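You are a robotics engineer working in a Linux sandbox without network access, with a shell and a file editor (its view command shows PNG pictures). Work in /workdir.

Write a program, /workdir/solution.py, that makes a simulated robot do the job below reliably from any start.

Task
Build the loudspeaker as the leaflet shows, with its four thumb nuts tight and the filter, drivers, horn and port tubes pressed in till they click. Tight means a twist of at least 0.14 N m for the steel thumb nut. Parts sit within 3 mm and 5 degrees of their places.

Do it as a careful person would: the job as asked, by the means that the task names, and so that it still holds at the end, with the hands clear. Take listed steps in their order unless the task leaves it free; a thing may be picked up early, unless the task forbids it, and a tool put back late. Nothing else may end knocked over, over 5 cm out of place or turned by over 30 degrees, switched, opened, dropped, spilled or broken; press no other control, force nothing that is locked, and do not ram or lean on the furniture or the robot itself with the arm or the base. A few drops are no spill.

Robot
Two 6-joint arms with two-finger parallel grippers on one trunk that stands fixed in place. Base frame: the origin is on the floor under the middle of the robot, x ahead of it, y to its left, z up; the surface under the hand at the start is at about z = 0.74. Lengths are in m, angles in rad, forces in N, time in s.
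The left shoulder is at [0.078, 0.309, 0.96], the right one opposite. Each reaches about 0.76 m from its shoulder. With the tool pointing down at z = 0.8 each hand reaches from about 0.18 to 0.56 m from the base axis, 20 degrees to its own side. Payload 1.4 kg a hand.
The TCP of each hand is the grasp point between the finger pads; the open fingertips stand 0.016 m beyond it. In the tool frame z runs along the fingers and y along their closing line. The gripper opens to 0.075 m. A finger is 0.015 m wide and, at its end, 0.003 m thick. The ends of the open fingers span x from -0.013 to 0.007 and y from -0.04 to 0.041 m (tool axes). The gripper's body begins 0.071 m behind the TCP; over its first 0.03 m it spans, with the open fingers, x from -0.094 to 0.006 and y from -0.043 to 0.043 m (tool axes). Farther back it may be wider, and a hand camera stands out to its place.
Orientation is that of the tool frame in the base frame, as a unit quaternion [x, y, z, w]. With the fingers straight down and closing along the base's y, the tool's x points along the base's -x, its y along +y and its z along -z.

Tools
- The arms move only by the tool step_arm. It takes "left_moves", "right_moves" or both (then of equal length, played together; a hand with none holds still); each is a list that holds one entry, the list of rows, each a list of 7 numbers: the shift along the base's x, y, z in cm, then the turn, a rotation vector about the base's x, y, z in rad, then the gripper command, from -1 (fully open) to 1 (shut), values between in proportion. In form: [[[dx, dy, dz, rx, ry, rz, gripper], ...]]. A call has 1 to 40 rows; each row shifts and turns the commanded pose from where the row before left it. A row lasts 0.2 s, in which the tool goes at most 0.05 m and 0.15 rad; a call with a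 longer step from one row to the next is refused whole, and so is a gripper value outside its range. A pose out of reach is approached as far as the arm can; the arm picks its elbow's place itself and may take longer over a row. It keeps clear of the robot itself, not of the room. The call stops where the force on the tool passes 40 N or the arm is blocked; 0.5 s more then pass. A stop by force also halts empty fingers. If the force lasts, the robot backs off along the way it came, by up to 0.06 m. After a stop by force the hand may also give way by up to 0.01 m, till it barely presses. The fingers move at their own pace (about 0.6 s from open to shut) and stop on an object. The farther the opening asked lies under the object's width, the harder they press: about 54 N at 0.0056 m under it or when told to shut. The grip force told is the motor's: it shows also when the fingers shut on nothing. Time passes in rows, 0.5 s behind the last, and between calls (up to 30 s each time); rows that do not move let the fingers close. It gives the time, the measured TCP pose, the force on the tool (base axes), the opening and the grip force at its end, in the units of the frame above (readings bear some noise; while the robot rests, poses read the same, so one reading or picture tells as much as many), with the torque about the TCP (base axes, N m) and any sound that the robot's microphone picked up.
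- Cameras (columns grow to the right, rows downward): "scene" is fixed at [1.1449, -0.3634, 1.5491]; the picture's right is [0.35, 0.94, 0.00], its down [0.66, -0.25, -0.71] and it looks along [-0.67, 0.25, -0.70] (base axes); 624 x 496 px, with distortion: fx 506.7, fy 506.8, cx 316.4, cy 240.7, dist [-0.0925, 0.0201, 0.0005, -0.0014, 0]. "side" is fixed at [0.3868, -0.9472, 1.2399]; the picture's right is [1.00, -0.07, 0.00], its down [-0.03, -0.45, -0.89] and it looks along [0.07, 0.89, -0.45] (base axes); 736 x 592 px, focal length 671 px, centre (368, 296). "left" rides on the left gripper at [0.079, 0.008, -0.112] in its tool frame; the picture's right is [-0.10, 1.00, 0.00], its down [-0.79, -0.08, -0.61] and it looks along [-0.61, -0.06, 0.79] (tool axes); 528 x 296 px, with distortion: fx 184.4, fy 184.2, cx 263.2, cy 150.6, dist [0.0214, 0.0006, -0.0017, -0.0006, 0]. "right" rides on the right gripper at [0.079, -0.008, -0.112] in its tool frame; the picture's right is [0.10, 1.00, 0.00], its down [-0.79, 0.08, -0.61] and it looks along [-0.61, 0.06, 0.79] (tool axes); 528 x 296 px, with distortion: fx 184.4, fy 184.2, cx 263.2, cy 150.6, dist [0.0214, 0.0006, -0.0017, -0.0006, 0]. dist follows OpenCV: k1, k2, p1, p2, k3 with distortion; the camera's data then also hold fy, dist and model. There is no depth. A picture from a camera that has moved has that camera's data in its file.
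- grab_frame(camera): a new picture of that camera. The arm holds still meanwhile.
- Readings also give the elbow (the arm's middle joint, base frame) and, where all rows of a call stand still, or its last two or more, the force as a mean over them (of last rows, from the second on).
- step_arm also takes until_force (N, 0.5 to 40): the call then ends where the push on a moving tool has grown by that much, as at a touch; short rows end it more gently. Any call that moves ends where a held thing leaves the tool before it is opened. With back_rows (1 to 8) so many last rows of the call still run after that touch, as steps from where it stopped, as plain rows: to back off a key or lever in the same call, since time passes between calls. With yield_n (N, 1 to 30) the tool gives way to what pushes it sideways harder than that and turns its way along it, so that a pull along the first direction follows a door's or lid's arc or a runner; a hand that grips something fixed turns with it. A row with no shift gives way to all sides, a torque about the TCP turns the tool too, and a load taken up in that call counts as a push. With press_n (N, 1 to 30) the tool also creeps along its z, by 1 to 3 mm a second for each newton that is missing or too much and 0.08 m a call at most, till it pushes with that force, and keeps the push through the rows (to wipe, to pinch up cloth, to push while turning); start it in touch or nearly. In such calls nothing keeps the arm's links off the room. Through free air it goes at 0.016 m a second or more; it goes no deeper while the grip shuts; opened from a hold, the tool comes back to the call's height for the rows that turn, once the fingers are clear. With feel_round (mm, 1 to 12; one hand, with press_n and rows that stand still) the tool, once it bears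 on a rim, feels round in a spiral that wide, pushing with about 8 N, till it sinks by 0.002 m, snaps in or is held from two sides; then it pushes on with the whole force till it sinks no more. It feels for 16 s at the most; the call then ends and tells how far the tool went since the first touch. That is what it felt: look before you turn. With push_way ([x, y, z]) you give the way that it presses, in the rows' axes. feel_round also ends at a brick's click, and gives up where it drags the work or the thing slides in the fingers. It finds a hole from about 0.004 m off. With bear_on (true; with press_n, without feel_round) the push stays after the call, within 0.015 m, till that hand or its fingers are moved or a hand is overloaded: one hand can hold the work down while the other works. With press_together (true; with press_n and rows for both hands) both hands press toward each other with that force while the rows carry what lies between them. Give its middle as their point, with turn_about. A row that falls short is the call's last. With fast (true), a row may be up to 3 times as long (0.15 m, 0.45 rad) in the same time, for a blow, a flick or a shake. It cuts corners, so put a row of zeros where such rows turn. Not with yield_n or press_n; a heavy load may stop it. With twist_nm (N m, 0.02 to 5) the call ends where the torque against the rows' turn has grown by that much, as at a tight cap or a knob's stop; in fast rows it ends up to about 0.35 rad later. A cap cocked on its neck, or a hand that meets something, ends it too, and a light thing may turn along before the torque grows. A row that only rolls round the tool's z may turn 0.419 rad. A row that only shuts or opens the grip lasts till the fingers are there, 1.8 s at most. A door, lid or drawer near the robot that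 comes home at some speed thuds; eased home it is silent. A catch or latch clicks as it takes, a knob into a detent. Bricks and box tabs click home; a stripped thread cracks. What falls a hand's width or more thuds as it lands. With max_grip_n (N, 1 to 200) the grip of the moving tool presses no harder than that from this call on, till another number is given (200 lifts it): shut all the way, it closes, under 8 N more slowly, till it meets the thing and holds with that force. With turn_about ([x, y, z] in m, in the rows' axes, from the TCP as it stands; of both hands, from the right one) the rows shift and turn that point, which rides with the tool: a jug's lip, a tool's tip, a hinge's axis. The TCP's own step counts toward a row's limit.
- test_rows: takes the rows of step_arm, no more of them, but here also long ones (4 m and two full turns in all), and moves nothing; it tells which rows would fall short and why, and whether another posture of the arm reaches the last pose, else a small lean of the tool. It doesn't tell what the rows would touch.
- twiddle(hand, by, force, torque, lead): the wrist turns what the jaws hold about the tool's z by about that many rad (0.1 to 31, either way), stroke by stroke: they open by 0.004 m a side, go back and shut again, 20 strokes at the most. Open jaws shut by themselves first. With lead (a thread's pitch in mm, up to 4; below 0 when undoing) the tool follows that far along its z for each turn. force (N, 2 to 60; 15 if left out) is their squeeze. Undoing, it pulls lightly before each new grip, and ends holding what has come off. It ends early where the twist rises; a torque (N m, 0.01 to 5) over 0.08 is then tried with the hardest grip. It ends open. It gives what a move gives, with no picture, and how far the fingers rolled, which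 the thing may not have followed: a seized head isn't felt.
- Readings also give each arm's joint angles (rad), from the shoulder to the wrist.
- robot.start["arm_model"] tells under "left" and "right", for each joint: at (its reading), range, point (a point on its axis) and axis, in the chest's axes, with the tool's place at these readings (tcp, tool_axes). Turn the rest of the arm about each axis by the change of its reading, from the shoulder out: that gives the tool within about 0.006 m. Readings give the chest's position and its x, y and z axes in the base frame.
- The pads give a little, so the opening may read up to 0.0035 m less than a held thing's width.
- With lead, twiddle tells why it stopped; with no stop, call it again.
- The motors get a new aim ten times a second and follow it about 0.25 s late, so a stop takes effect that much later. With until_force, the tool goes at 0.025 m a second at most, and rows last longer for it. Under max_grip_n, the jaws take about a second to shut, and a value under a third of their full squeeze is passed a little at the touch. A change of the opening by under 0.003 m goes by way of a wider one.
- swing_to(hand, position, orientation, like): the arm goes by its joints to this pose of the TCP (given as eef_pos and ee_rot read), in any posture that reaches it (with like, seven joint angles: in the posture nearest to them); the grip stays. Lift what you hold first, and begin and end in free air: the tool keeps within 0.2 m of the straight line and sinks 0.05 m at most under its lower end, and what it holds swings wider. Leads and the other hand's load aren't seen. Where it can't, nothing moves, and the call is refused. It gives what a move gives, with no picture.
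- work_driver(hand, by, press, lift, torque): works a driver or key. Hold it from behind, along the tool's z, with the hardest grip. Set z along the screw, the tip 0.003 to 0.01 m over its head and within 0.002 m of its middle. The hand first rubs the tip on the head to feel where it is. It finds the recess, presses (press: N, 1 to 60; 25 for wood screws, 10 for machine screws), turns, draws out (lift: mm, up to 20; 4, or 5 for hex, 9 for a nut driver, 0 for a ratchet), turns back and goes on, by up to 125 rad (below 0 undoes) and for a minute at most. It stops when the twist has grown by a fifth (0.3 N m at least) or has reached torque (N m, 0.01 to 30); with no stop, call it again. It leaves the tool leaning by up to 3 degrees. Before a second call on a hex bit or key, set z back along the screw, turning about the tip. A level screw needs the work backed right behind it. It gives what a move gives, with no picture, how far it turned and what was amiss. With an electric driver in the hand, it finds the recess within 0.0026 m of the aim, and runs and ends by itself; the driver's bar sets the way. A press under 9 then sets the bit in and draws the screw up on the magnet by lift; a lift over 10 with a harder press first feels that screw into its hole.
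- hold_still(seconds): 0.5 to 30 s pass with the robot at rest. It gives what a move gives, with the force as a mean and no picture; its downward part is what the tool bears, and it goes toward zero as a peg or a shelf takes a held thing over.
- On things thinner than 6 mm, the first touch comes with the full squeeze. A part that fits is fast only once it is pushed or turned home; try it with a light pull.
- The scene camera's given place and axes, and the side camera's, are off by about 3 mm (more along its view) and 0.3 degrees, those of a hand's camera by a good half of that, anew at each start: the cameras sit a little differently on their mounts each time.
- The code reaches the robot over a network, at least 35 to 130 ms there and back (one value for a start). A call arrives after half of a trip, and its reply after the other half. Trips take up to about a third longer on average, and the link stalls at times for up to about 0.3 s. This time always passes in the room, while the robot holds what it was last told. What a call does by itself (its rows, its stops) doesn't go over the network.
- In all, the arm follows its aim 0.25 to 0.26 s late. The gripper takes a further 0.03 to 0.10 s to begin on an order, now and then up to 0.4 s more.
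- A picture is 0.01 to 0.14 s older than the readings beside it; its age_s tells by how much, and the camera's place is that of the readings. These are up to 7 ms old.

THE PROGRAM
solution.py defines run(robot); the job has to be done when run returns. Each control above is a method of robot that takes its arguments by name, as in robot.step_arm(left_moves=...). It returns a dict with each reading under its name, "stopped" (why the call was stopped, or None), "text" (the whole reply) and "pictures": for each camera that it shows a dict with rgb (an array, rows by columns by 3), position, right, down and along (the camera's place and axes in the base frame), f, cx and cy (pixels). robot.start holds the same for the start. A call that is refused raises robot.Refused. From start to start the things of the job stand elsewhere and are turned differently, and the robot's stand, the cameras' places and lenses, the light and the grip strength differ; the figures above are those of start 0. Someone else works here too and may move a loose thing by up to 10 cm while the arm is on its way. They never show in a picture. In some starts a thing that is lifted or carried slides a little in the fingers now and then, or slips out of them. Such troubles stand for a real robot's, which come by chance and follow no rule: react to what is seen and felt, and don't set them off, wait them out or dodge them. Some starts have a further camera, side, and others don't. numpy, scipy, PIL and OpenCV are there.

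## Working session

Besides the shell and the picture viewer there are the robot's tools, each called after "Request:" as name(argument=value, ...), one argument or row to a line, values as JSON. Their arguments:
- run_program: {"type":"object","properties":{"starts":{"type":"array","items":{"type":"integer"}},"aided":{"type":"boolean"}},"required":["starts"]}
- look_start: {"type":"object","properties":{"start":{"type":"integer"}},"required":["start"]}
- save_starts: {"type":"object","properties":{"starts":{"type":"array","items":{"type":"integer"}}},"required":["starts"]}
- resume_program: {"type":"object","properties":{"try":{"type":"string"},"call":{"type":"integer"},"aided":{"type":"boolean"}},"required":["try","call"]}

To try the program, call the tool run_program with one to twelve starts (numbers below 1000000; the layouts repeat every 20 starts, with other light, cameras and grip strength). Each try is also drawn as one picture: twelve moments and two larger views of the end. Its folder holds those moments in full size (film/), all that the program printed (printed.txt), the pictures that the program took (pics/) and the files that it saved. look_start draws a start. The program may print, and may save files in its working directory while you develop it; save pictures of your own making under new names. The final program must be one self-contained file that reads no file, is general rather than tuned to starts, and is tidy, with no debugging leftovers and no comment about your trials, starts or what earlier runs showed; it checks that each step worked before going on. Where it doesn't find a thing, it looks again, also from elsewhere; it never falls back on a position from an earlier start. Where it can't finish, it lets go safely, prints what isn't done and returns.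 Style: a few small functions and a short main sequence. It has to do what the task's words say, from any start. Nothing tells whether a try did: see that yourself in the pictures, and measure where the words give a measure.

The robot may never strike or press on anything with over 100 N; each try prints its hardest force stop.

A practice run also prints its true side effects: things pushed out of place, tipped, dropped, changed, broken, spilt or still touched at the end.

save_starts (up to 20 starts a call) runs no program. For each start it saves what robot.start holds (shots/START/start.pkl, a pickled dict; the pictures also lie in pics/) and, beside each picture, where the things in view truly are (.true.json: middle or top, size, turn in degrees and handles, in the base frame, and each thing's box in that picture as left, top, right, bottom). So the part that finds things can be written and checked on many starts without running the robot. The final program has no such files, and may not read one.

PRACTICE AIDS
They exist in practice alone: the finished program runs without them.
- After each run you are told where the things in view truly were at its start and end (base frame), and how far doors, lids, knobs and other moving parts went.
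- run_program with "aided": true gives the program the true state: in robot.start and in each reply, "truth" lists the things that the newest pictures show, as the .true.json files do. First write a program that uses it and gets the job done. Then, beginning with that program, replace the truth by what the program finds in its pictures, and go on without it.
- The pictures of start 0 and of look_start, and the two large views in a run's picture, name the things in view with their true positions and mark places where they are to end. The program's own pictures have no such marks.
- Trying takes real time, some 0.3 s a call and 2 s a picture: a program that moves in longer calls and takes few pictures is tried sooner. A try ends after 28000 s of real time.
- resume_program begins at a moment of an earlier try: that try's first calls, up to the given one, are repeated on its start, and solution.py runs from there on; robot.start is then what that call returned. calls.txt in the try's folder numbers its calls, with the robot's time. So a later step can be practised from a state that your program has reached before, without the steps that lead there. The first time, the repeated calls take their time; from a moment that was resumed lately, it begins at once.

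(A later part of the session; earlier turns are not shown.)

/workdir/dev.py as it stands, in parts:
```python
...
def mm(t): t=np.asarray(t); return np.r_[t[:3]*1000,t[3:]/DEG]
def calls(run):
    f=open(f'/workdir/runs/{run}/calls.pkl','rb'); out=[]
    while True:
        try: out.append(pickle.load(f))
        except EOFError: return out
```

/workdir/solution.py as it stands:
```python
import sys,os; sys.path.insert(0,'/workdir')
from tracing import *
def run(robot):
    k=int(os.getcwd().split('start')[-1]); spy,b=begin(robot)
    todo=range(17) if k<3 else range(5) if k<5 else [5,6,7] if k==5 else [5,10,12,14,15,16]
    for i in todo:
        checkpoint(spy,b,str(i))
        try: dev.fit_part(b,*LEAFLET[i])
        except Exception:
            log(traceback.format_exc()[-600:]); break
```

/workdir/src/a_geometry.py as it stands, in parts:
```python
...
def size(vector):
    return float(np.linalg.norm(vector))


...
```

Request:
run_program(
  starts=[0,1,3,4,5,6,7],
  aided=true,
)

```text
start 0: the program ran to its end; ended at 2060 s after 835 calls; force stops 0; side effects: none; picture: runs/011_start0/film.png
truly, at the start (base frame, m): plywood speaker cabinet middle [0.557, -0.08, 0.787], turned -94.0 degrees; plywood brace middle [0.623, -0.405, 0.78], turned -90.0 degrees; felt pad middle [0.563, -0.368, 0.758], turned -90.0 degrees; plywood brace middle [0.67, -0.405, 0.78], turned -90.0 degrees; felt pad middle [0.487, -0.368, 0.758], turned -90.0 degrees; speaker baffle middle [0.396, -0.081, 0.768], turned -91.0 degrees; filter module middle [0.525, -0.469, 0.761], turned -90.0 degrees; steel thumb nut middle [0.419, -0.333, 0.754], turned -90.0 degrees; steel thumb nut middle [0.419, -0.381, 0.754], turned -90.0 degrees; steel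 thumb nut middle [0.419, -0.429, 0.754], turned -90.0 degrees; steel thumb nut middle [0.419, -0.477, 0.754], turned -90.0 degrees; cone driver middle [0.45, 0.205, 0.77], turned -90.0 degrees; cone driver middle [0.45, 0.295, 0.77], turned -90.0 degrees; cone driver middle [0.545, 0.205, 0.77], turned -90.0 degrees; cone driver middle [0.545, 0.295, 0.77], turned -90.0 degrees; treble horn middle [0.645, 0.25, 0.77], turned -90.0 degrees
truly, at the end (base frame, m): plywood speaker cabinet middle [0.556, -0.079, 0.787], turned -94.0 degrees; plywood brace middle [0.558, -0.047, 0.784], turned -4.0 degrees; felt pad middle [0.549, -0.186, 0.762], turned 85.0 degrees; plywood brace middle [0.554, -0.111, 0.784], turned -4.0 degrees; felt pad middle [0.561, 0.026, 0.762], turned 87.0 degrees; speaker baffle middle [0.556, -0.08, 0.822], turned -94.0 degrees; filter module middle [0.556, -0.079, 0.765], turned -94.0 degrees; steel thumb nut middle [0.498, -0.257, 0.833], turned -17.0 degrees; steel thumb nut middle [0.614, 0.098, 0.833], turned 15.0 degrees; steel thumb nut middle [0.522, 0.104, 0.833], turned 43.0 degrees; steel thumb nut middle [0.59, -0.263, 0.833], turned -30.0 degrees; cone driver middle [0.563, -0.206, 0.814], turned -124.0 degrees; cone driver middle [0.576, -0.019, 0.814], turned -124.0 degrees; cone driver middle [0.568, -0.144, 0.814], turned -154.0 degrees; cone driver middle [0.58, 0.043, 0.814], turned -123.0 degrees; treble horn middle [0.572, -0.081, 0.814], turned -93.0 degrees

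start 1: the program ran to its end; ended at 1926 s after 762 calls; force stops 0; side effects: none; picture: runs/011_start1/film.png
truly, at the start (base frame, m): plywood speaker cabinet middle [0.545, -0.083, 0.787], turned -90.0 degrees; plywood brace middle [0.623, -0.405, 0.78], turned -90.0 degrees; felt pad middle [0.563, -0.368, 0.758], turned -90.0 degrees; plywood brace middle [0.67, -0.405, 0.78], turned -90.0 degrees; felt pad middle [0.487, -0.368, 0.758], turned -90.0 degrees; speaker baffle middle [0.389, -0.074, 0.768], turned -91.0 degrees; filter module middle [0.525, -0.469, 0.761], turned -90.0 degrees; steel thumb nut middle [0.419, -0.333, 0.754], turned -90.0 degrees; steel thumb nut middle [0.419, -0.381, 0.754], turned -90.0 degrees; steel thumb nut middle [0.419, -0.429, 0.754], turned -90.0 degrees; steel thumb nut middle [0.419, -0.477, 0.754], turned -90.0 degrees; cone driver middle [0.472, 0.197, 0.77], turned -90.0 degrees; cone driver middle [0.472, 0.287, 0.77], turned -90.0 degrees; cone driver middle [0.567, 0.197, 0.77], turned -90.0 degrees; cone driver middle [0.567, 0.287, 0.77], turned -90.0 degrees; treble horn middle [0.667, 0.242, 0.77], turned -90.0 degrees
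truly, at the end (base frame, m): plywood speaker cabinet middle [0.545, -0.083, 0.787], turned -90.0 degrees; plywood brace middle [0.545, -0.051, 0.784], turned 0.0 degrees; felt pad middle [0.546, -0.19, 0.762], turned 90.0 degrees; plywood brace middle [0.545, -0.115, 0.784], turned 0.0 degrees; felt pad middle [0.544, 0.024, 0.762], turned 91.0 degrees; speaker baffle middle [0.546, -0.084, 0.822], turned -90.0 degrees; filter module middle [0.545, -0.083, 0.765], turned -90.0 degrees; steel thumb nut middle [0.499, -0.264, 0.833], turned -19.0 degrees; steel thumb nut middle [0.591, 0.098, 0.833], turned 28.0 degrees; steel thumb nut middle [0.499, 0.098, 0.833], turned 54.0 degrees; steel thumb nut middle [0.591, -0.264, 0.833], turned -41.0 degrees; cone driver middle [0.562, -0.209, 0.814], turned -120.0 degrees; cone driver middle [0.562, -0.021, 0.814], turned -119.0 degrees; cone driver middle [0.562, -0.147, 0.814], turned -153.0 degrees; cone driver middle [0.562, 0.041, 0.814], turned -119.0 degrees; treble horn middle [0.562, -0.084, 0.814], turned -90.0 degrees

start 3: the program crashed; ended at 0 s after 0 calls; force stops 0; side effects: none; picture: runs/011_start3/film.png
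truly, at the start (base frame, m): plywood speaker cabinet middle [0.544, -0.078, 0.787], turned -93.0 degrees; plywood brace middle [0.623, -0.405, 0.78], turned -90.0 degrees; felt pad middle [0.563, -0.368, 0.758], turned -90.0 degrees; plywood brace middle [0.67, -0.405, 0.78], turned -90.0 degrees; felt pad middle [0.487, -0.368, 0.758], turned -90.0 degrees; speaker baffle middle [0.383, -0.08, 0.768], turned -90.0 degrees; filter module middle [0.525, -0.469, 0.761], turned -90.0 degrees; steel thumb nut middle [0.419, -0.333, 0.754], turned -90.0 degrees; steel thumb nut middle [0.419, -0.381, 0.754], turned -90.0 degrees; steel thumb nut middle [0.419, -0.429, 0.754], turned -90.0 degrees; steel thumb nut middle [0.419, -0.477, 0.754], turned -90.0 degrees; cone driver middle [0.447, 0.199, 0.77], turned -89.0 degrees; cone driver middle [0.446, 0.289, 0.77], turned -89.0 degrees; cone driver middle [0.542, 0.2, 0.77], turned -89.0 degrees; cone driver middle [0.541, 0.29, 0.77], turned -89.0 degrees; treble horn middle [0.642, 0.246, 0.77], turned -89.0 degrees
truly, at the end (base frame, m): plywood speaker cabinet middle [0.544, -0.078, 0.787], turned -93.0 degrees; plywood brace middle [0.623, -0.405, 0.78], turned -90.0 degrees; felt pad middle [0.563, -0.368, 0.758], turned -90.0 degrees; plywood brace middle [0.67, -0.405, 0.78], turned -90.0 degrees; felt pad middle [0.487, -0.368, 0.758], turned -90.0 degrees; speaker baffle middle [0.383, -0.08, 0.768], turned -90.0 degrees; filter module middle [0.525, -0.469, 0.761], turned -90.0 degrees; steel thumb nut middle [0.419, -0.333, 0.754], turned -90.0 degrees; steel thumb nut middle [0.419, -0.381, 0.754], turned -90.0 degrees; steel thumb nut middle [0.419, -0.429, 0.754], turned -90.0 degrees; steel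 thumb nut middle [0.419, -0.477, 0.754], turned -90.0 degrees; cone driver middle [0.447, 0.199, 0.77], turned -89.0 degrees; cone driver middle [0.446, 0.289, 0.77], turned -89.0 degrees; cone driver middle [0.542, 0.2, 0.77], turned -89.0 degrees; cone driver middle [0.541, 0.29, 0.77], turned -89.0 degrees; treble horn middle [0.642, 0.246, 0.77], turned -89.0 degrees
Traceback (most recent call last):
  File "solution.py", line 4, in run
    k=int(os.getcwd().split('start')[-1]); spy,b=begin(robot)
                                                 ~~~~~^^^^^^^
  File "/workdir/tracing.py", line 60, in begin
    for a in b.arms: survey(b,a)
                     ~~~~~~^^^^^
  File "/workdir/tracing.py", line 55, in survey
    k=1 if a.side=='left' else -1; b.use(a)
                                   ~~~~~^^^
  File "/workdir/src/e_bench.py", line 33, in use
    self.park(self.right if arm is self.left else self.left)
    ~~~~~~~~~^^^^^^^^^^^^^^^^^^^^^^^^^^^^^^^^^^^^^^^^^^^^^^^
  File "/workdir/src/e_bench.py", line 29, in park
    arm.travel(grip_pose((0.3, 0.42 * side, 0.92), 0.46 * side, 0))
    ~~~~~~~~~~^^^^^^^^^^^^^^^^^^^^^^^^^^^^^^^^^^^^^^^^^^^^^^^^^^^^^
  File "/workdir/src/d_arm.py", line 200, in travel
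    first, last = (self.stance(self.above(pose, height)) for pose in (begin, goal))
    ^^^^^^^^^^^
  File "/workdir/src/d_arm.py", line 200, in <genexpr>
    first, last = (self.stance(self.above(pose, height)) for pose in (begin, goal))
                               ~~~~~~~~~~^^^^^^^^^^^^^^
  File "/workdir/src/d_arm.py", line 187, in above
    raise Trouble(f'the {self.side} arm cannot reach there')
dev.Trouble: the right arm cannot reach there

start 4: the program ran to its end; ended at 284 s after 171 calls; force stops 0; side effects: none; picture: runs/011_start4/film.png
truly, at the start (base frame, m): plywood speaker cabinet middle [0.559, -0.07, 0.787], turned -85.0 degrees; plywood brace middle [0.623, -0.405, 0.78], turned -90.0 degrees; felt pad middle [0.563, -0.368, 0.758], turned -90.0 degrees; plywood brace middle [0.67, -0.405, 0.78], turned -90.0 degrees; felt pad middle [0.487, -0.368, 0.758], turned -90.0 degrees; speaker baffle middle [0.384, -0.089, 0.768], turned -89.0 degrees; filter module middle [0.525, -0.469, 0.761], turned -90.0 degrees; steel thumb nut middle [0.419, -0.333, 0.754], turned -90.0 degrees; steel thumb nut middle [0.419, -0.381, 0.754], turned -90.0 degrees; steel thumb nut middle [0.419, -0.429, 0.754], turned -90.0 degrees; steel thumb nut middle [0.419, -0.477, 0.754], turned -90.0 degrees; cone driver middle [0.45, 0.205, 0.77], turned -90.0 degrees; cone driver middle [0.45, 0.295, 0.77], turned -90.0 degrees; cone driver middle [0.545, 0.205, 0.77], turned -90.0 degrees; cone driver middle [0.545, 0.295, 0.77], turned -90.0 degrees; treble horn middle [0.645, 0.25, 0.77], turned -90.0 degrees
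truly, at the end (base frame, m): plywood speaker cabinet middle [0.559, -0.07, 0.787], turned -85.0 degrees; plywood brace middle [0.557, -0.038, 0.784], turned 5.0 degrees; felt pad middle [0.568, -0.175, 0.762], turned 95.0 degrees; plywood brace middle [0.561, -0.102, 0.784], turned 5.0 degrees; felt pad middle [0.551, 0.036, 0.762], turned 94.0 degrees; speaker baffle middle [0.384, -0.089, 0.768], turned -89.0 degrees; filter module middle [0.559, -0.07, 0.765], turned -85.0 degrees; steel thumb nut middle [0.418, -0.333, 0.754], turned -89.0 degrees; steel thumb nut middle [0.419, -0.381, 0.754], turned -89.0 degrees; steel thumb nut middle [0.419, -0.429, 0.754], turned -89.0 degrees; steel thumb nut middle [0.42, -0.477, 0.754], turned -89.0 degrees; cone driver middle [0.45, 0.205, 0.77], turned -90.0 degrees; cone driver middle [0.45, 0.295, 0.77], turned -90.0 degrees; cone driver middle [0.545, 0.205, 0.77], turned -90.0 degrees; cone driver middle [0.545, 0.295, 0.77], turned -90.0 degrees; treble horn middle [0.645, 0.25, 0.77], turned -90.0 degrees

start 5: the program ran to its end; ended at 773 s after 260 calls; force stops 0; side effects: none; picture: runs/011_start5/film.png
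truly, at the start (base frame, m): plywood speaker cabinet middle [0.543, -0.07, 0.787], turned -93.0 degrees; plywood brace middle [0.623, -0.405, 0.78], turned -90.0 degrees; felt pad middle [0.563, -0.368, 0.758], turned -90.0 degrees; plywood brace middle [0.67, -0.405, 0.78], turned -90.0 degrees; felt pad middle [0.487, -0.368, 0.758], turned -90.0 degrees; speaker baffle middle [0.379, -0.093, 0.768], turned -90.0 degrees; filter module middle [0.525, -0.469, 0.761], turned -90.0 degrees; steel thumb nut middle [0.419, -0.333, 0.754], turned -90.0 degrees; steel thumb nut middle [0.419, -0.381, 0.754], turned -90.0 degrees; steel thumb nut middle [0.419, -0.429, 0.754], turned -90.0 degrees; steel thumb nut middle [0.419, -0.477, 0.754], turned -90.0 degrees; cone driver middle [0.439, 0.2, 0.77], turned -90.0 degrees; cone driver middle [0.439, 0.29, 0.77], turned -90.0 degrees; cone driver middle [0.534, 0.201, 0.77], turned -90.0 degrees; cone driver middle [0.534, 0.291, 0.77], turned -90.0 degrees; treble horn middle [0.634, 0.246, 0.77], turned -90.0 degrees
truly, at the end (base frame, m): plywood speaker cabinet middle [0.543, -0.069, 0.787], turned -93.0 degrees; plywood brace middle [0.623, -0.405, 0.78], turned -90.0 degrees; felt pad middle [0.563, -0.368, 0.758], turned -90.0 degrees; plywood brace middle [0.67, -0.405, 0.78], turned -90.0 degrees; felt pad middle [0.487, -0.368, 0.758], turned -90.0 degrees; speaker baffle middle [0.543, -0.069, 0.822], turned -93.0 degrees; filter module middle [0.525, -0.469, 0.761], turned -90.0 degrees; steel thumb nut middle [0.486, -0.247, 0.833], turned -19.0 degrees; steel thumb nut middle [0.599, 0.109, 0.833], turned -74.0 degrees; steel thumb nut middle [0.419, -0.429, 0.754], turned -90.0 degrees; steel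 thumb nut middle [0.419, -0.477, 0.754], turned -90.0 degrees; cone driver middle [0.439, 0.2, 0.77], turned -90.0 degrees; cone driver middle [0.439, 0.29, 0.77], turned -90.0 degrees; cone driver middle [0.534, 0.201, 0.77], turned -90.0 degrees; cone driver middle [0.534, 0.291, 0.77], turned -90.0 degrees; treble horn middle [0.634, 0.246, 0.77], turned -90.0 degrees

start 6: the program ran to its end; ended at 72 s after 48 calls; force stops 1, the hardest at 40 N; side effects: ff driver1 is still touched; picture: runs/011_start6/film.png
truly, at the start (base frame, m): plywood speaker cabinet middle [0.553, -0.068, 0.787], turned -91.0 degrees; plywood brace middle [0.623, -0.405, 0.78], turned -90.0 degrees; felt pad middle [0.563, -0.368, 0.758], turned -90.0 degrees; plywood brace middle [0.67, -0.405, 0.78], turned -90.0 degrees; felt pad middle [0.487, -0.368, 0.758], turned -90.0 degrees; speaker baffle middle [0.384, -0.078, 0.768], turned -92.0 degrees; filter module middle [0.525, -0.469, 0.761], turned -90.0 degrees; steel thumb nut middle [0.419, -0.333, 0.754], turned -90.0 degrees; steel thumb nut middle [0.419, -0.381, 0.754], turned -90.0 degrees; steel thumb nut middle [0.419, -0.429, 0.754], turned -90.0 degrees; steel thumb nut middle [0.419, -0.477, 0.754], turned -90.0 degrees; cone driver middle [0.45, 0.205, 0.77], turned -90.0 degrees; cone driver middle [0.45, 0.295, 0.77], turned -90.0 degrees; cone driver middle [0.545, 0.205, 0.77], turned -90.0 degrees; cone driver middle [0.545, 0.295, 0.77], turned -90.0 degrees; treble horn middle [0.645, 0.25, 0.77], turned -90.0 degrees
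truly, at the end (base frame, m): plywood speaker cabinet middle [0.553, -0.068, 0.787], turned -91.0 degrees; plywood brace middle [0.623, -0.405, 0.78], turned -90.0 degrees; felt pad middle [0.563, -0.368, 0.758], turned -90.0 degrees; plywood brace middle [0.67, -0.405, 0.78], turned -90.0 degrees; felt pad middle [0.487, -0.368, 0.758], turned -90.0 degrees; speaker baffle middle [0.553, -0.069, 0.822], turned -91.0 degrees; filter module middle [0.525, -0.469, 0.761], turned -90.0 degrees; steel thumb nut middle [0.419, -0.333, 0.754], turned -90.0 degrees; steel thumb nut middle [0.419, -0.381, 0.754], turned -90.0 degrees; steel thumb nut middle [0.419, -0.429, 0.754], turned -90.0 degrees; steel thumb nut middle [0.419, -0.477, 0.754], turned -90.0 degrees; cone driver middle [0.423, 0.163, 0.823], turned -90.0 degrees; cone driver middle [0.45, 0.295, 0.77], turned -90.0 degrees; cone driver middle [0.545, 0.205, 0.77], turned -90.0 degrees; cone driver middle [0.545, 0.295, 0.77], turned -90.0 degrees; treble horn middle [0.645, 0.25, 0.77], turned -90.0 degrees

start 7: the program ran to its end; ended at 206 s after 152 calls; force stops 0; side effects: none; picture: runs/011_start7/film.png
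truly, at the start (base frame, m): plywood speaker cabinet middle [0.541, -0.073, 0.787], turned -90.0 degrees; plywood brace middle [0.62, -0.407, 0.78], turned -89.0 degrees; felt pad middle [0.559, -0.372, 0.758], turned -89.0 degrees; plywood brace middle [0.667, -0.406, 0.78], turned -89.0 degrees; felt pad middle [0.483, -0.374, 0.758], turned -89.0 degrees; speaker baffle middle [0.383, -0.08, 0.768], turned -90.0 degrees; filter module middle [0.524, -0.474, 0.761], turned -89.0 degrees; steel thumb nut middle [0.414, -0.34, 0.754], turned -89.0 degrees; steel thumb nut middle [0.416, -0.388, 0.754], turned -89.0 degrees; steel thumb nut middle [0.417, -0.436, 0.754], turned -89.0 degrees; steel thumb nut middle [0.418, -0.484, 0.754], turned -89.0 degrees; cone driver middle [0.457, 0.203, 0.77], turned -91.0 degrees; cone driver middle [0.459, 0.293, 0.77], turned -91.0 degrees; cone driver middle [0.552, 0.201, 0.77], turned -91.0 degrees; cone driver middle [0.554, 0.291, 0.77], turned -91.0 degrees; treble horn middle [0.653, 0.245, 0.77], turned -91.0 degrees
truly, at the end (base frame, m): plywood speaker cabinet middle [0.541, -0.073, 0.787], turned -90.0 degrees; plywood brace middle [0.62, -0.407, 0.78], turned -89.0 degrees; felt pad middle [0.559, -0.372, 0.758], turned -89.0 degrees; plywood brace middle [0.667, -0.406, 0.78], turned -89.0 degrees; felt pad middle [0.483, -0.374, 0.758], turned -89.0 degrees; speaker baffle middle [0.541, -0.073, 0.822], turned -90.0 degrees; filter module middle [0.524, -0.474, 0.761], turned -89.0 degrees; steel thumb nut middle [0.414, -0.34, 0.754], turned -89.0 degrees; steel thumb nut middle [0.416, -0.388, 0.754], turned -89.0 degrees; steel thumb nut middle [0.417, -0.436, 0.754], turned -89.0 degrees; steel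 thumb nut middle [0.418, -0.484, 0.754], turned -89.0 degrees; cone driver middle [0.558, -0.198, 0.814], turned -134.0 degrees; cone driver middle [0.459, 0.293, 0.77], turned -91.0 degrees; cone driver middle [0.557, -0.01, 0.814], turned -105.0 degrees; cone driver middle [0.554, 0.291, 0.77], turned -91.0 degrees; treble horn middle [0.557, -0.073, 0.814], turned -90.0 degrees
```

```bash
cd /workdir
grep -h 'DONE\|Trouble\|Error' runs/011_start{0,1}/log.txt | cut -c1-130; echo; tail -22 runs/011_start6/log.txt | cut -c1-260
```

```text
#34 t=54 DONE filter seen [-0.0 0.0 0.3] T[0.0 0.0 0.0 0.0 0.0] clicked
#63 t=95 DONE brace seen [0.2 -0.8 0.5] T[0.1 -0.8 0.0 0.0 0.0] 
#96 t=143 DONE brace seen [0.2 0.4 0.3] T[0.9 -0.2 0.0 0.0 0.0] 
#130 t=195 DONE pad seen [-0.9 1.8 -1.1] T[-0.4 0.2 0.0 1.0 0.0] 
#148 t=227 DONE pad seen [1.6 0.9 -2.6] T[1.4 -0.2 0.0 0.0 0.0] 
#167 t=249 DONE baffle seen [0.3 -0.5 -0.6] T[0.0 0.0 0.0 0.0 0.0] 
#241 t=570 DONE nut seen [0.4 0.4 0.6] T[-0.5 0.3 0.0 1.0 0.0] 
#413 t=1031 DONE nut seen [0.0 0.9 -0.0] T[0.4 0.7 0.0 3.0 0.0] 
#518 t=1402 DONE nut seen [-0.5 0.4 0.9] T[-0.8 0.2 0.0 2.0 0.0] 
#616 t=1762 DONE nut seen [0.6 -0.3 1.2] T[0.8 -0.2 0.0 4.0 0.0] 
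#643 t=1796 DONE driver seen [-0.0 -0.2 0.6] T[-0.2 -1.2 0.0 -0.0 0.0] clicked
#680 t=1850 DONE driver seen [-0.0 0.0 1.2] T[0.5 -1.0 0.0 0.0 0.0] clicked
#704 t=1882 DONE driver seen [-0.4 -0.0 0.5] T[-0.2 -1.8 0.0 -0.0 0.0] clicked
#726 t=1910 DONE driver seen [-0.2 -0.4 0.6] T[-0.6 -1.6 0.0 1.0 0.0] clicked
#769 t=1968 DONE horn seen [0.2 0.1 1.2] T[0.1 -0.9 0.0 1.0 0.0] clicked
#808 t=2024 DONE port seen [-0.4 -0.3 1.3] T? clicked
#835 t=2059 DONE port seen [0.5 -0.6 0.2] T? clicked
#33 t=52 DONE filter seen [-0.2 -0.0 0.9] T[0.0 0.0 0.0 0.0 0.0] clicked
#59 t=90 DONE brace seen [-0.0 -1.3 0.6] T[0.0 0.0 0.0 0.0 0.0] 
#96 t=152 DONE brace seen [0.6 -0.1 -0.2] T[0.0 0.0 0.0 0.0 0.0] 
#112 t=182 DONE pad seen [-0.1 2.8 -0.6] T[0.0 1.0 0.0 0.0 0.0] 
#131 t=215 DONE pad seen [0.9 0.7 -2.4] T[1.0 -1.0 0.0 0.0 0.0] 
#151 t=239 DONE baffle seen [-0.2 0.8 0.3] T[1.0 -1.0 0.0 0.0 0.0] 
#230 t=555 DONE nut seen [-1.0 0.1 0.5] T[-0.0 0.0 0.0 -5.0 0.0] 
#353 t=940 DONE nut seen [-1.0 0.2 0.6] T[-0.0 0.0 0.0 -2.0 0.0] 
#447 t=1282 DONE nut seen [-0.8 0.7 0.7] T[-0.0 0.0 0.0 -6.0 0.0] 
#547 t=1634 DONE nut seen [-0.0 0.1 0.4] T[-0.0 0.0 0.0 4.0 0.0] 
#568 t=1662 DONE driver seen [0.2 -0.2 0.4] T[1.0 -1.0 0.0 0.0 0.0] clicked
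#613 t=1722 DONE driver seen [0.1 0.2 1.0] T[1.0 -1.0 0.0 -3.0 0.0] clicked
#635 t=1752 DONE driver seen [-0.1 0.4 0.5] T[1.0 -1.0 0.0 1.0 0.0] clicked
#657 t=1780 DONE driver seen [0.0 0.2 0.6] T[1.0 -1.0 0.0 1.0 0.0] clicked
#694 t=1831 DONE horn seen [0.7 0.2 0.9] T[1.0 -1.0 0.0 0.0 0.0] clicked
#737 t=1893 DONE port seen [0.4 -0.4 0.9] T? clicked
#762 t=1926 DONE port seen [0.7 0.4 0.6] T? clicked

    #32 r4.0 f1.5 [1.7 -2.6 15.8] T[-0.9 -4.0 17.0 0.0 0.0] w60.1 F[-0.6 -0.7 -1.4] Mz0.06
    #33 r5.0 f1.5 [2.4 -1.0 16.1] T[0.1 -4.0 17.0 0.0 0.0] w60.1 F[1.5 0.5 -2.0] Mz0.02
    #34 r6.0 f1.5 [2.5 1.0 11.5] T[0.0 -1.0 12.0 0.0 0.0] w60.1 F[-10.4 -5.3 -3.3] Mz0.07
    #35 r0.5 f0.5 [1.8 -0.1 3.9] T[-1.0 -1.0 3.0 0.0 1.0] w60.1 F[-2.8 -1.6 -2.7] Mz-0.04
    #36 r0.5 f0.5 [0.9 1.7 1.5] T[0.0 -1.0 1.0 0.0 0.0] w60.1 F[5.8 2.8 -2.8] Mz0.04
  #39 look r 0.83/300 [-1.0 0.4 0.7 0.0 0.2 0.2] baf 0.89/209
#39 t=60 DONE baffle seen [1.2 2.0 -0.9] T[0.0 -1.0 0.0 0.0 0.0] 
== checkpoint 10 at call 39 t=60.2
#39 t=60 TAKE driver right worth 0.88 lean 34 [450.1 205.1 748.0]
  #41 look r 0.84/621 [-2.9 -2.4 1.6 -0.3 -0.4 -0.2] dri 0.85/119
  #43 look r 0.83/548 [0.8 -0.8 -0.2 -0.1 0.1 -0.1] dri 0.81/121
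  #47 taken [1.1 0.6 0.0] w52.5 F[-1.8 -1.9 -1.7] Mz0.00 tilt 2
  #48 t=72.5 step_arm {} stopped=stopped in row 7 (right hand): the force on the tool passed its limit at 40 N (the readings are from after the stop); the commanded pose is now the measured one | stops so far: 1, the hardest at 40 N | stopped in row 7 (right h
    arm.travel(tool) if height == heights[0] else arm.move(tool, 0.012)
    ~~~~~~~~~~^^^^^^
  File "/workdir/src/d_arm.py", line 207, in travel
    self.play([self.solve(pose) for pose in poses + poses[-1:]])
    ~~~~~~~~~^^^^^^^^^^^^^^^^^^^^^^^^^^^^^^^^^^^^^^^^^^^^^^^^^^^
  File "/workdir/src/d_arm.py", line 159, in play
    raise Trouble(f"the {self.side} arm was stopped: {reply['stopped']}")
dev.Trouble: the right arm was stopped: stopped in row 7 (right hand): the force on the tool passed its limit at 40 N (the readings are from after the stop); the commanded pose is now the measured one
```

```bash
cd /workdir; grep -h 'stroke' runs/011_start5/log.txt | cut -c1-140 | awk 'NR<=17 || NR%1==0' | sed -n '1,3p;9,16p;32,46p'
```

```text
    #50 stroke [0.2 -1.3 0.3 0.0 0.5 0.3] w21.0 F[-1.1 -0.3 3.4] Mz0.05 true z 832 yaw -82
    #54 stroke [-0.1 -2.4 -1.2 -0.2 0.4 -0.1] w21.2 F[-3.7 -1.0 0.0] Mz0.07 true z 832 yaw 99
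    #58 stroke [0.3 -2.0 0.4 -0.1 0.4 0.0] w21.2 F[3.4 0.1 1.6] Mz0.09 true z 831 yaw -81
    #82 stroke [0.2 -2.0 0.7 -0.0 0.6 0.3] w21.1 F[-2.1 0.0 1.5] Mz0.03 true z 829 yaw -70
    #86 stroke [-0.2 -2.4 -0.9 -0.2 0.4 0.1] w20.5 F[-3.2 -0.3 -0.3] Mz0.07 true z 828 yaw 111
    #90 stroke [-0.4 -1.5 0.1 0.1 0.7 -0.4] w20.5 F[-2.8 -0.6 0.5] Mz0.07 true z 828 yaw -69
    #94 stroke [0.1 -2.3 -0.4 -0.2 0.4 -0.1] w20.5 F[-2.7 0.0 0.7] Mz0.03 true z 827 yaw 112
    #98 stroke [-0.1 -2.3 -1.5 0.1 0.5 -0.1] w20.9 F[0.3 0.4 2.5] Mz0.08 true z 827 yaw 73
    #102 stroke [-0.6 -1.1 -1.7 0.0 0.5 0.3] w21.0 F[-1.5 -0.3 0.7] Mz0.10 true z 827 yaw 71
    #106 stroke [-0.6 -1.8 -1.3 -0.0 0.8 0.5] w21.1 F[-2.8 -0.3 -0.6] Mz0.14 true z 827 yaw 70
    #150 stroke [-0.9 3.0 2.0 -0.2 1.7 0.0] w20.6 F[7.7 -0.4 -0.2] Mz0.03 true z 833 yaw 36
    #214 stroke [-0.9 1.4 -1.4 -0.0 0.4 0.1] w20.9 F[-5.2 0.9 -0.6] Mz0.07 true z 829 yaw -112
    #218 stroke [-0.6 0.0 -2.1 0.2 0.4 -0.3] w20.9 F[5.9 -1.5 -0.4] Mz-0.01 true z 828 yaw 149
    #222 stroke [-0.7 0.8 -2.3 -0.1 0.6 -0.0] w21.4 F[-3.0 0.2 -0.5] Mz0.04 true z 828 yaw 49
    #226 stroke [-0.7 0.1 -1.3 0.2 0.5 0.0] w20.6 F[2.5 -1.0 2.2] Mz0.05 true z 828 yaw -52
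    #230 stroke [-0.9 0.4 -1.6 0.1 0.0 0.0] w20.7 F[-5.0 0.8 -0.6] Mz0.02 true z 827 yaw -150
    #234 stroke [-0.7 0.5 -3.1 0.3 0.4 -0.2] w21.4 F[-7.5 -0.4 0.5] Mz0.09 true z 827 yaw 109
    #238 stroke [-1.0 1.3 -0.5 -0.0 0.8 0.4] w20.9 F[-7.8 1.2 -0.5] Mz0.16 true z 827 yaw 23
    #242 stroke [0.4 -1.8 -2.0 -0.6 0.4 0.6] w21.2 F[7.9 -2.7 0.9] Mz0.08 true z 827 yaw 19
    #246 stroke [-1.1 0.7 -1.8 -0.2 0.8 1.0] w21.2 F[-11.1 0.8 0.5] Mz0.21 true z 827 yaw 18
    #250 stroke [-1.6 2.6 -2.0 0.1 0.8 0.9] w21.1 F[-14.4 2.0 0.4] Mz0.18 true z 827 yaw 17
    #254 stroke [-0.8 1.4 -1.6 -0.1 0.9 0.7] w21.0 F[-5.2 0.6 0.1] Mz0.15 true z 827 yaw 16
```

```bash
cd /workdir; ls -l --time-style=full-iso runs/011_start0/{solution.py,log.txt} runs/011_start4/log.txt runs/011_start5/log.txt | cut -c24-; python - <<'E'
from dev import *
np.set_printoptions(precision=2)
C=calls('011_start6')
for i in (46,47,48):
    n,k,r=C[i]; print(i,n,r['right_eef_pos'],r['right_joint angles'],r['right_contact_force'],r['left_eef_pos'])
print(np.array(C[48][1]['right_moves'][0])[:9])
# radial force reading vs elbow angle, free moves
D=[]
for run in ('011_start0','011_start1','011_start7'):
    for n,k,r in calls(run):
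        for h in('left','right'):
            if n=='step_arm' and h+'_moves' in k and len(k[h+'_moves'][0])>4: D.append((r[h+'_joint angles'][3],np.linalg.norm(r[h+'_contact_force'][:2])))
D=np.array(D)
for lo,hi in((0,.35),(.35,.45),(.45,.55),(.55,.7),(.7,1),(1,3)):
    d=D[(D[:,0]>lo)&(D[:,0]<=hi),1]
    if len(d): print(lo,hi,len(d),np.percentile(d,[50,90,100]))
E
python -c "
from lib_dev import *
import glob
f=sorted(glob.glob('runs/011_start6/film/*'));print(f[-3:])"
```

```text
t 31329 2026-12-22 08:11:40.278988331 +0000 runs/011_start0/log.txt
t   410 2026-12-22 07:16:22.222054274 +0000 runs/011_start0/solution.py
t  8378 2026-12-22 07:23:59.840833520 +0000 runs/011_start4/log.txt
t  8048 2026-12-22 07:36:58.848997912 +0000 runs/011_start5/log.txt
46 step_arm [0.44, 0.2213, 0.8267] [0.944, 1.227, 0.0, 0.63, 0.571, 1.627, 0.168] [0.5, 1.9, 1.2] [0.3025, 0.417, 0.9371]
47 step_arm [0.4385, 0.215, 0.8426] [0.941, 1.225, 0.0, 0.56, 0.67, 1.627, 0.166] [-1.8, -1.9, -1.7] [0.3025, 0.417, 0.9371]
48 step_arm [0.4213, 0.1906, 0.8817] [0.937, 1.183, 0.0, 0.445, 0.929, 1.62, 0.166] [3.7, 5.8, -0.1] [0.3027, 0.4168, 0.937]
[[-0.01 -0.04  1.37 -0.    0.    0.    1.  ]
 [-0.21 -0.29  2.23  0.01 -0.01 -0.    1.  ]
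 [-0.25 -0.34  1.49 -0.    0.    0.    1.  ]
 [-0.21 -0.29  1.64  0.   -0.    0.    1.  ]
 [-0.25 -0.34  1.49 -0.    0.    0.    1.  ]
 [-0.26 -0.36  1.07 -0.01  0.    0.    1.  ]
 [-0.22 -0.19  0.7   0.01 -0.01  0.    1.  ]
 [ 1.52 -2.   -0.04  0.   -0.   -0.03  1.  ]
 [ 1.52 -2.   -0.04  0.   -0.   -0.03  1.  ]]
0 0.35 7 [2.28 5.21 5.37]
0.35 0.45 27 [ 4.74  8.59 11.  ]
0.45 0.55 97 [ 5.29 12.05 14.26]
0.55 0.7 163 [ 5.   11.53 14.46]
0.7 1 64 [ 3.37  9.51 13.54]
1 3 229 [ 1.72  5.74 13.19]
['runs/011_start6/film/09_64s.png', 'runs/011_start6/film/10_71s.png', 'runs/011_start6/film/11_72s.png']
```

View /workdir/runs/011_start0/film.png

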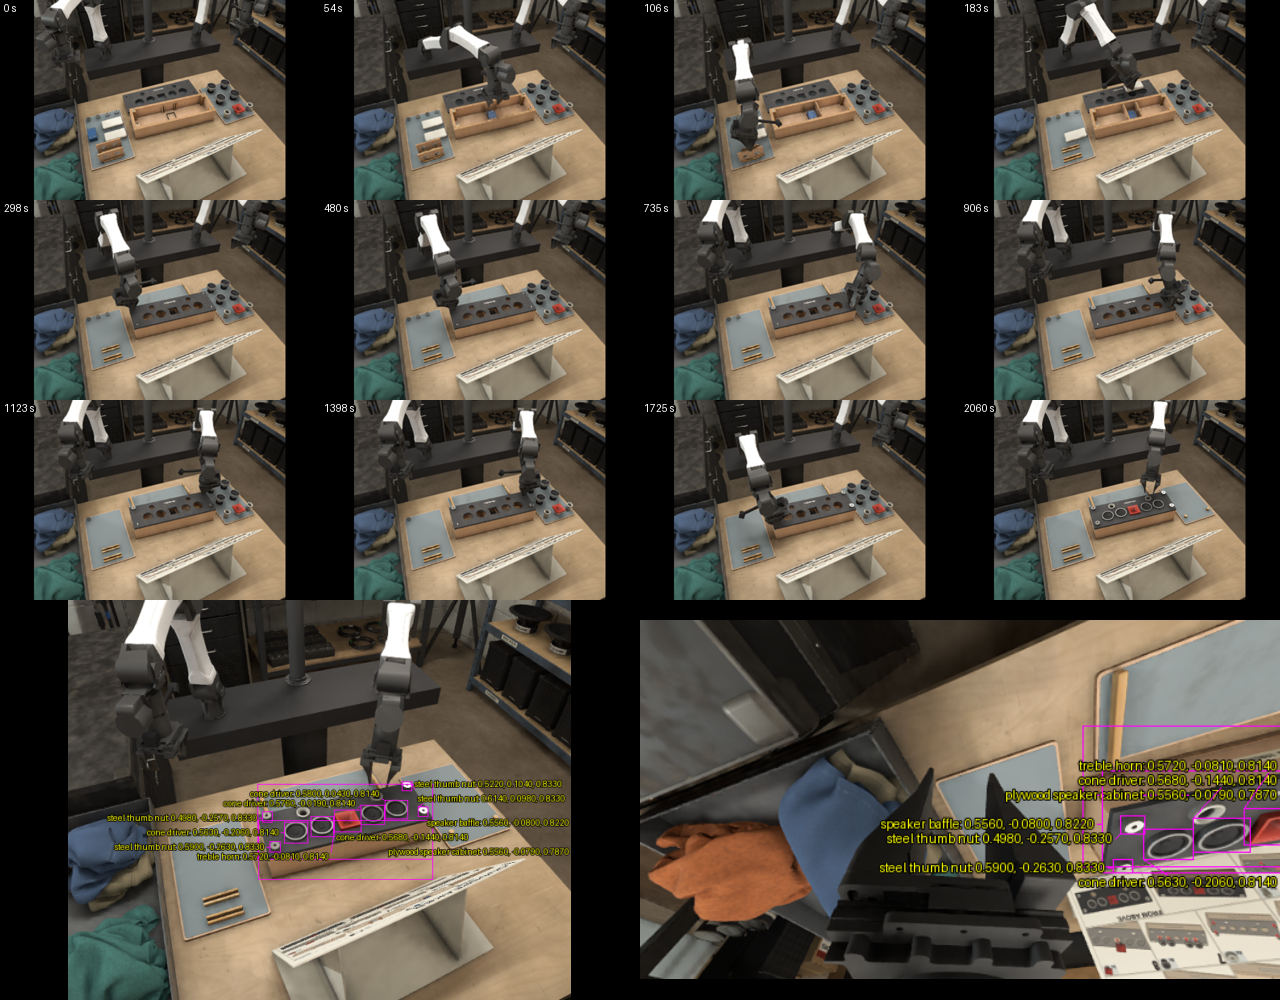

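```bash
cd /workdir
cat > events.py <<'E'
"""things that moved while no hand was near them; stops; sounds"""
import sys,glob
from dev import *
for d in sorted(glob.glob(f'runs/{sys.argv[1]}_start*')):
    C=calls(d.split('/')[1]); last=None; pos={}; out=[]; g=0
    for i,(n,k,r) in enumerate(C):
        for h in('left','right'):
            if h+'_eef_pos' in r: pos[h]=np.array(r[h+'_eef_pos']); g=max(g,r[h+'_grip_force'])
        if r.get('stopped'): out.append(f"#{i} STOP {r['stopped'][:70]}")
        if r.get('heard') and r['heard'] not in('snap','click'): out.append(f"#{i} heard {r['heard']}")
        T=r.get('truth')
        if T and last:
            for t in T:
                same=[o for o in last[0] if o['name']==t['name']]
                if len(same)<sum(o['name']==t['name'] for o in T): continue
                o=min(same,key=lambda o:size(np.subtract(o['centre'],t['centre']))); dd=size(np.subtract(o['centre'],t['centre']))
                near=min(min(size(pos[h]-t['centre']),size(last[1][h]-o['centre'])) for h in pos)
                if dd>.004 and (near>.06 or 'cabinet' in t['name']): out.append(f"#{i} {t['name'][-10:]} {o['centre']}->{t['centre']} yaw {o['yaw']}->{t['yaw']}")
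        if T: last=(T,dict(pos))
    print(d[5:],'grip',g,*out[:int(sys.argv[2]) if len(sys.argv)>2 else 6],sep='\n   ' if out else ' ')
E
python events.py 011; for s in 0 1 4 7; do awk '/TAKE/{p=$4} /^    #/ && $2~/^r/ {r=substr($2,2)+0; f=substr($3,2)+0; if(f==1.5&&r>m)m=r; if(f>F)F=f; c++} /DONE/{printf "%s(n%d r%d f%d) ",$4,c,m,F; m=0;F=0;c=0}' runs/011_start$s/log.txt; echo; done; grep -h held runs/011_start{0,1}/log.txt | awk '{print $3,$4,$5,$6}' | tr '\n' ';' | cut -c1-2400
```

```text
011_start0 grip 54.9
011_start1 grip 57.9
011_start3 grip 0.1
011_start4 grip 54.8
011_start5 grip 59.6
011_start6
   grip
   54.4
   #48 STOP stopped in row 7 (right hand): the force on the tool passed its limit 
   #48 one driver [0.447, 0.196, 0.786]->[0.423, 0.163, 0.823] yaw -90.0->-90.0
011_start7 grip 53.8
filter(n3 r0 f4) brace(n9 r0 f0) brace(n13 r2 f1) pad(n0 r0 f0) pad(n0 r0 f0) baffle(n3 r0 f0) nut(n1 r0 f0) nut(n1 r0 f0) nut(n3 r0 f0) nut(n1 r0 f0) driver(n9 r0 f4) driver(n6 r0 f4) driver(n7 r0 f4) driver(n6 r0 f0) horn(n7 r0 f4) port(n5 r0 f0) port(n7 r0 f4) 
filter(n3 r0 f4) brace(n7 r0 f0) brace(n20 r8 f1) pad(n0 r0 f0) pad(n0 r0 f0) baffle(n4 r2 f1) nut(n3 r2 f1) nut(n1 r0 f0) nut(n1 r0 f0) nut(n3 r3 f1) driver(n6 r0 f4) driver(n6 r0 f4) driver(n6 r0 f4) driver(n7 r0 f4) horn(n6 r0 f4) port(n8 r0 f4) port(n7 r0 f4) 
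filter(n4 r0 f8) brace(n20 r8 f1) brace(n21 r8 f1) pad(n0 r0 f0) pad(n0 r0 f0) 
baffle(n3 r0 f0) driver(n7 r0 f4) driver(n7 r0 f4) horn(n6 r0 f4) port(n6 r0 f4) port(n6 r0 f4) 
0.83/56 [-0.1 0.1 0.8;0.80/112 [-0.9 -0.4 -1.2;0.76/113 [0.1 -0.0 0.1;0.78/119 [-0.3 -1.2 1.4;0.78/119 [-0.0 -0.1 0.2;0.75/50 [-1.1 0.3 -0.7;0.74/71 [-1.6 0.3 -1.3;0.87/135 [-0.6 0.2 -0.8;0.88/132 [-0.2 -0.1 -0.0;0.72/25 [-0.3 0.0 -0.4;0.71/25 [-0.1 -0.0 -0.1;0.74/24 [-0.2 0.0 -0.5;0.77/24 [0.2 0.1 0.2;0.76/24 [0.2 0.1 0.2;0.73/24 [-0.1 0.1 -0.3;0.76/25 [-0.2 0.2 -0.2;0.82/25 [0.1 -0.0 0.0;0.68/24 [-0.2 0.0 -0.3;0.72/24 [-0.1 -0.1 -0.1;0.75/106 [0.7 0.1 -0.1;0.76/107 [-0.2 0.1 0.2;0.82/112 [0.3 0.2 -0.7;0.83/112 [-0.0 0.1 0.0;0.79/104 [-0.0 0.3 -0.2;0.81/104 [0.1 0.1 -0.1;0.85/108 [0.1 0.7 -0.3;0.83/109 [-0.1 -0.0 0.1;0.83/57 [-0.4 0.2 0.4;0.85/57 [-0.1 -0.1 0.2;0.68/59 [0.2 0.2 -0.9;0.74/59 [0.0 -0.0 -0.2;0.80/66 [2.6 0.5 1.8;0.75/66 [-0.0 0.1 -0.3;0.86/51 [-1.3 -0.1 -1.7;0.83/118 [1.0 -0.9 1.6;0.82/118 [0.0 0.1 0.1;0.56/110 [1.2 -0.8 1.1;0.55/109 [-1.4 0.0 -0.4;0.60/54 [-1.1 0.2 -0.8;0.71/70 [-1.2 -0.0 -0.1;0.89/131 [-0.2 0.0 -0.3;0.88/132 [0.0 0.0 0.0;0.62/25 [-0.6 -0.3 -1.0;0.63/26 [0.1 0.2 0.3;0.77/24 [-1.0 0.0 -2.3;0.73/23 [-0.2 0.0 -0.2;0.78/23 [-0.0 -0.1 -0.0;0.71/25 [-0.3 0.0 -0.6;0.77/25 [-0.2 0.1 -0.3;0.81/23 [0.0 -0.0 -0.0;0.78/24 [-0.4 0.0 -0.7;0.78/24 [-0.0 0.1 0.1;0.71/104 [0.6 -0.0 -0.1;0.72/104 [0.2 -0.1 -0.0;0.81/114 [0.2 -0.1 0.4;0.83/114 [0.1 -0.0 0.0;0.85/104 [-0.3 -0.1 -0.1;0.83/106 [-0.1 0.0 0.1;0.86/106 [-1.0 -0.3 -1.0;0.83/107 [-0.3 0.1 0.2;0.85/59 [0.1 0.1 0.3;0.86/59 [0.1 0.0 -0.1;0.75/61 [0.4 0.3 -0.6;0.75/60 [-0.0 -0.1 -0.0;0.76/65 [-0.0 -0.3 0.1;0.75/65 [-0.3 -0.1 -0.3;
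```

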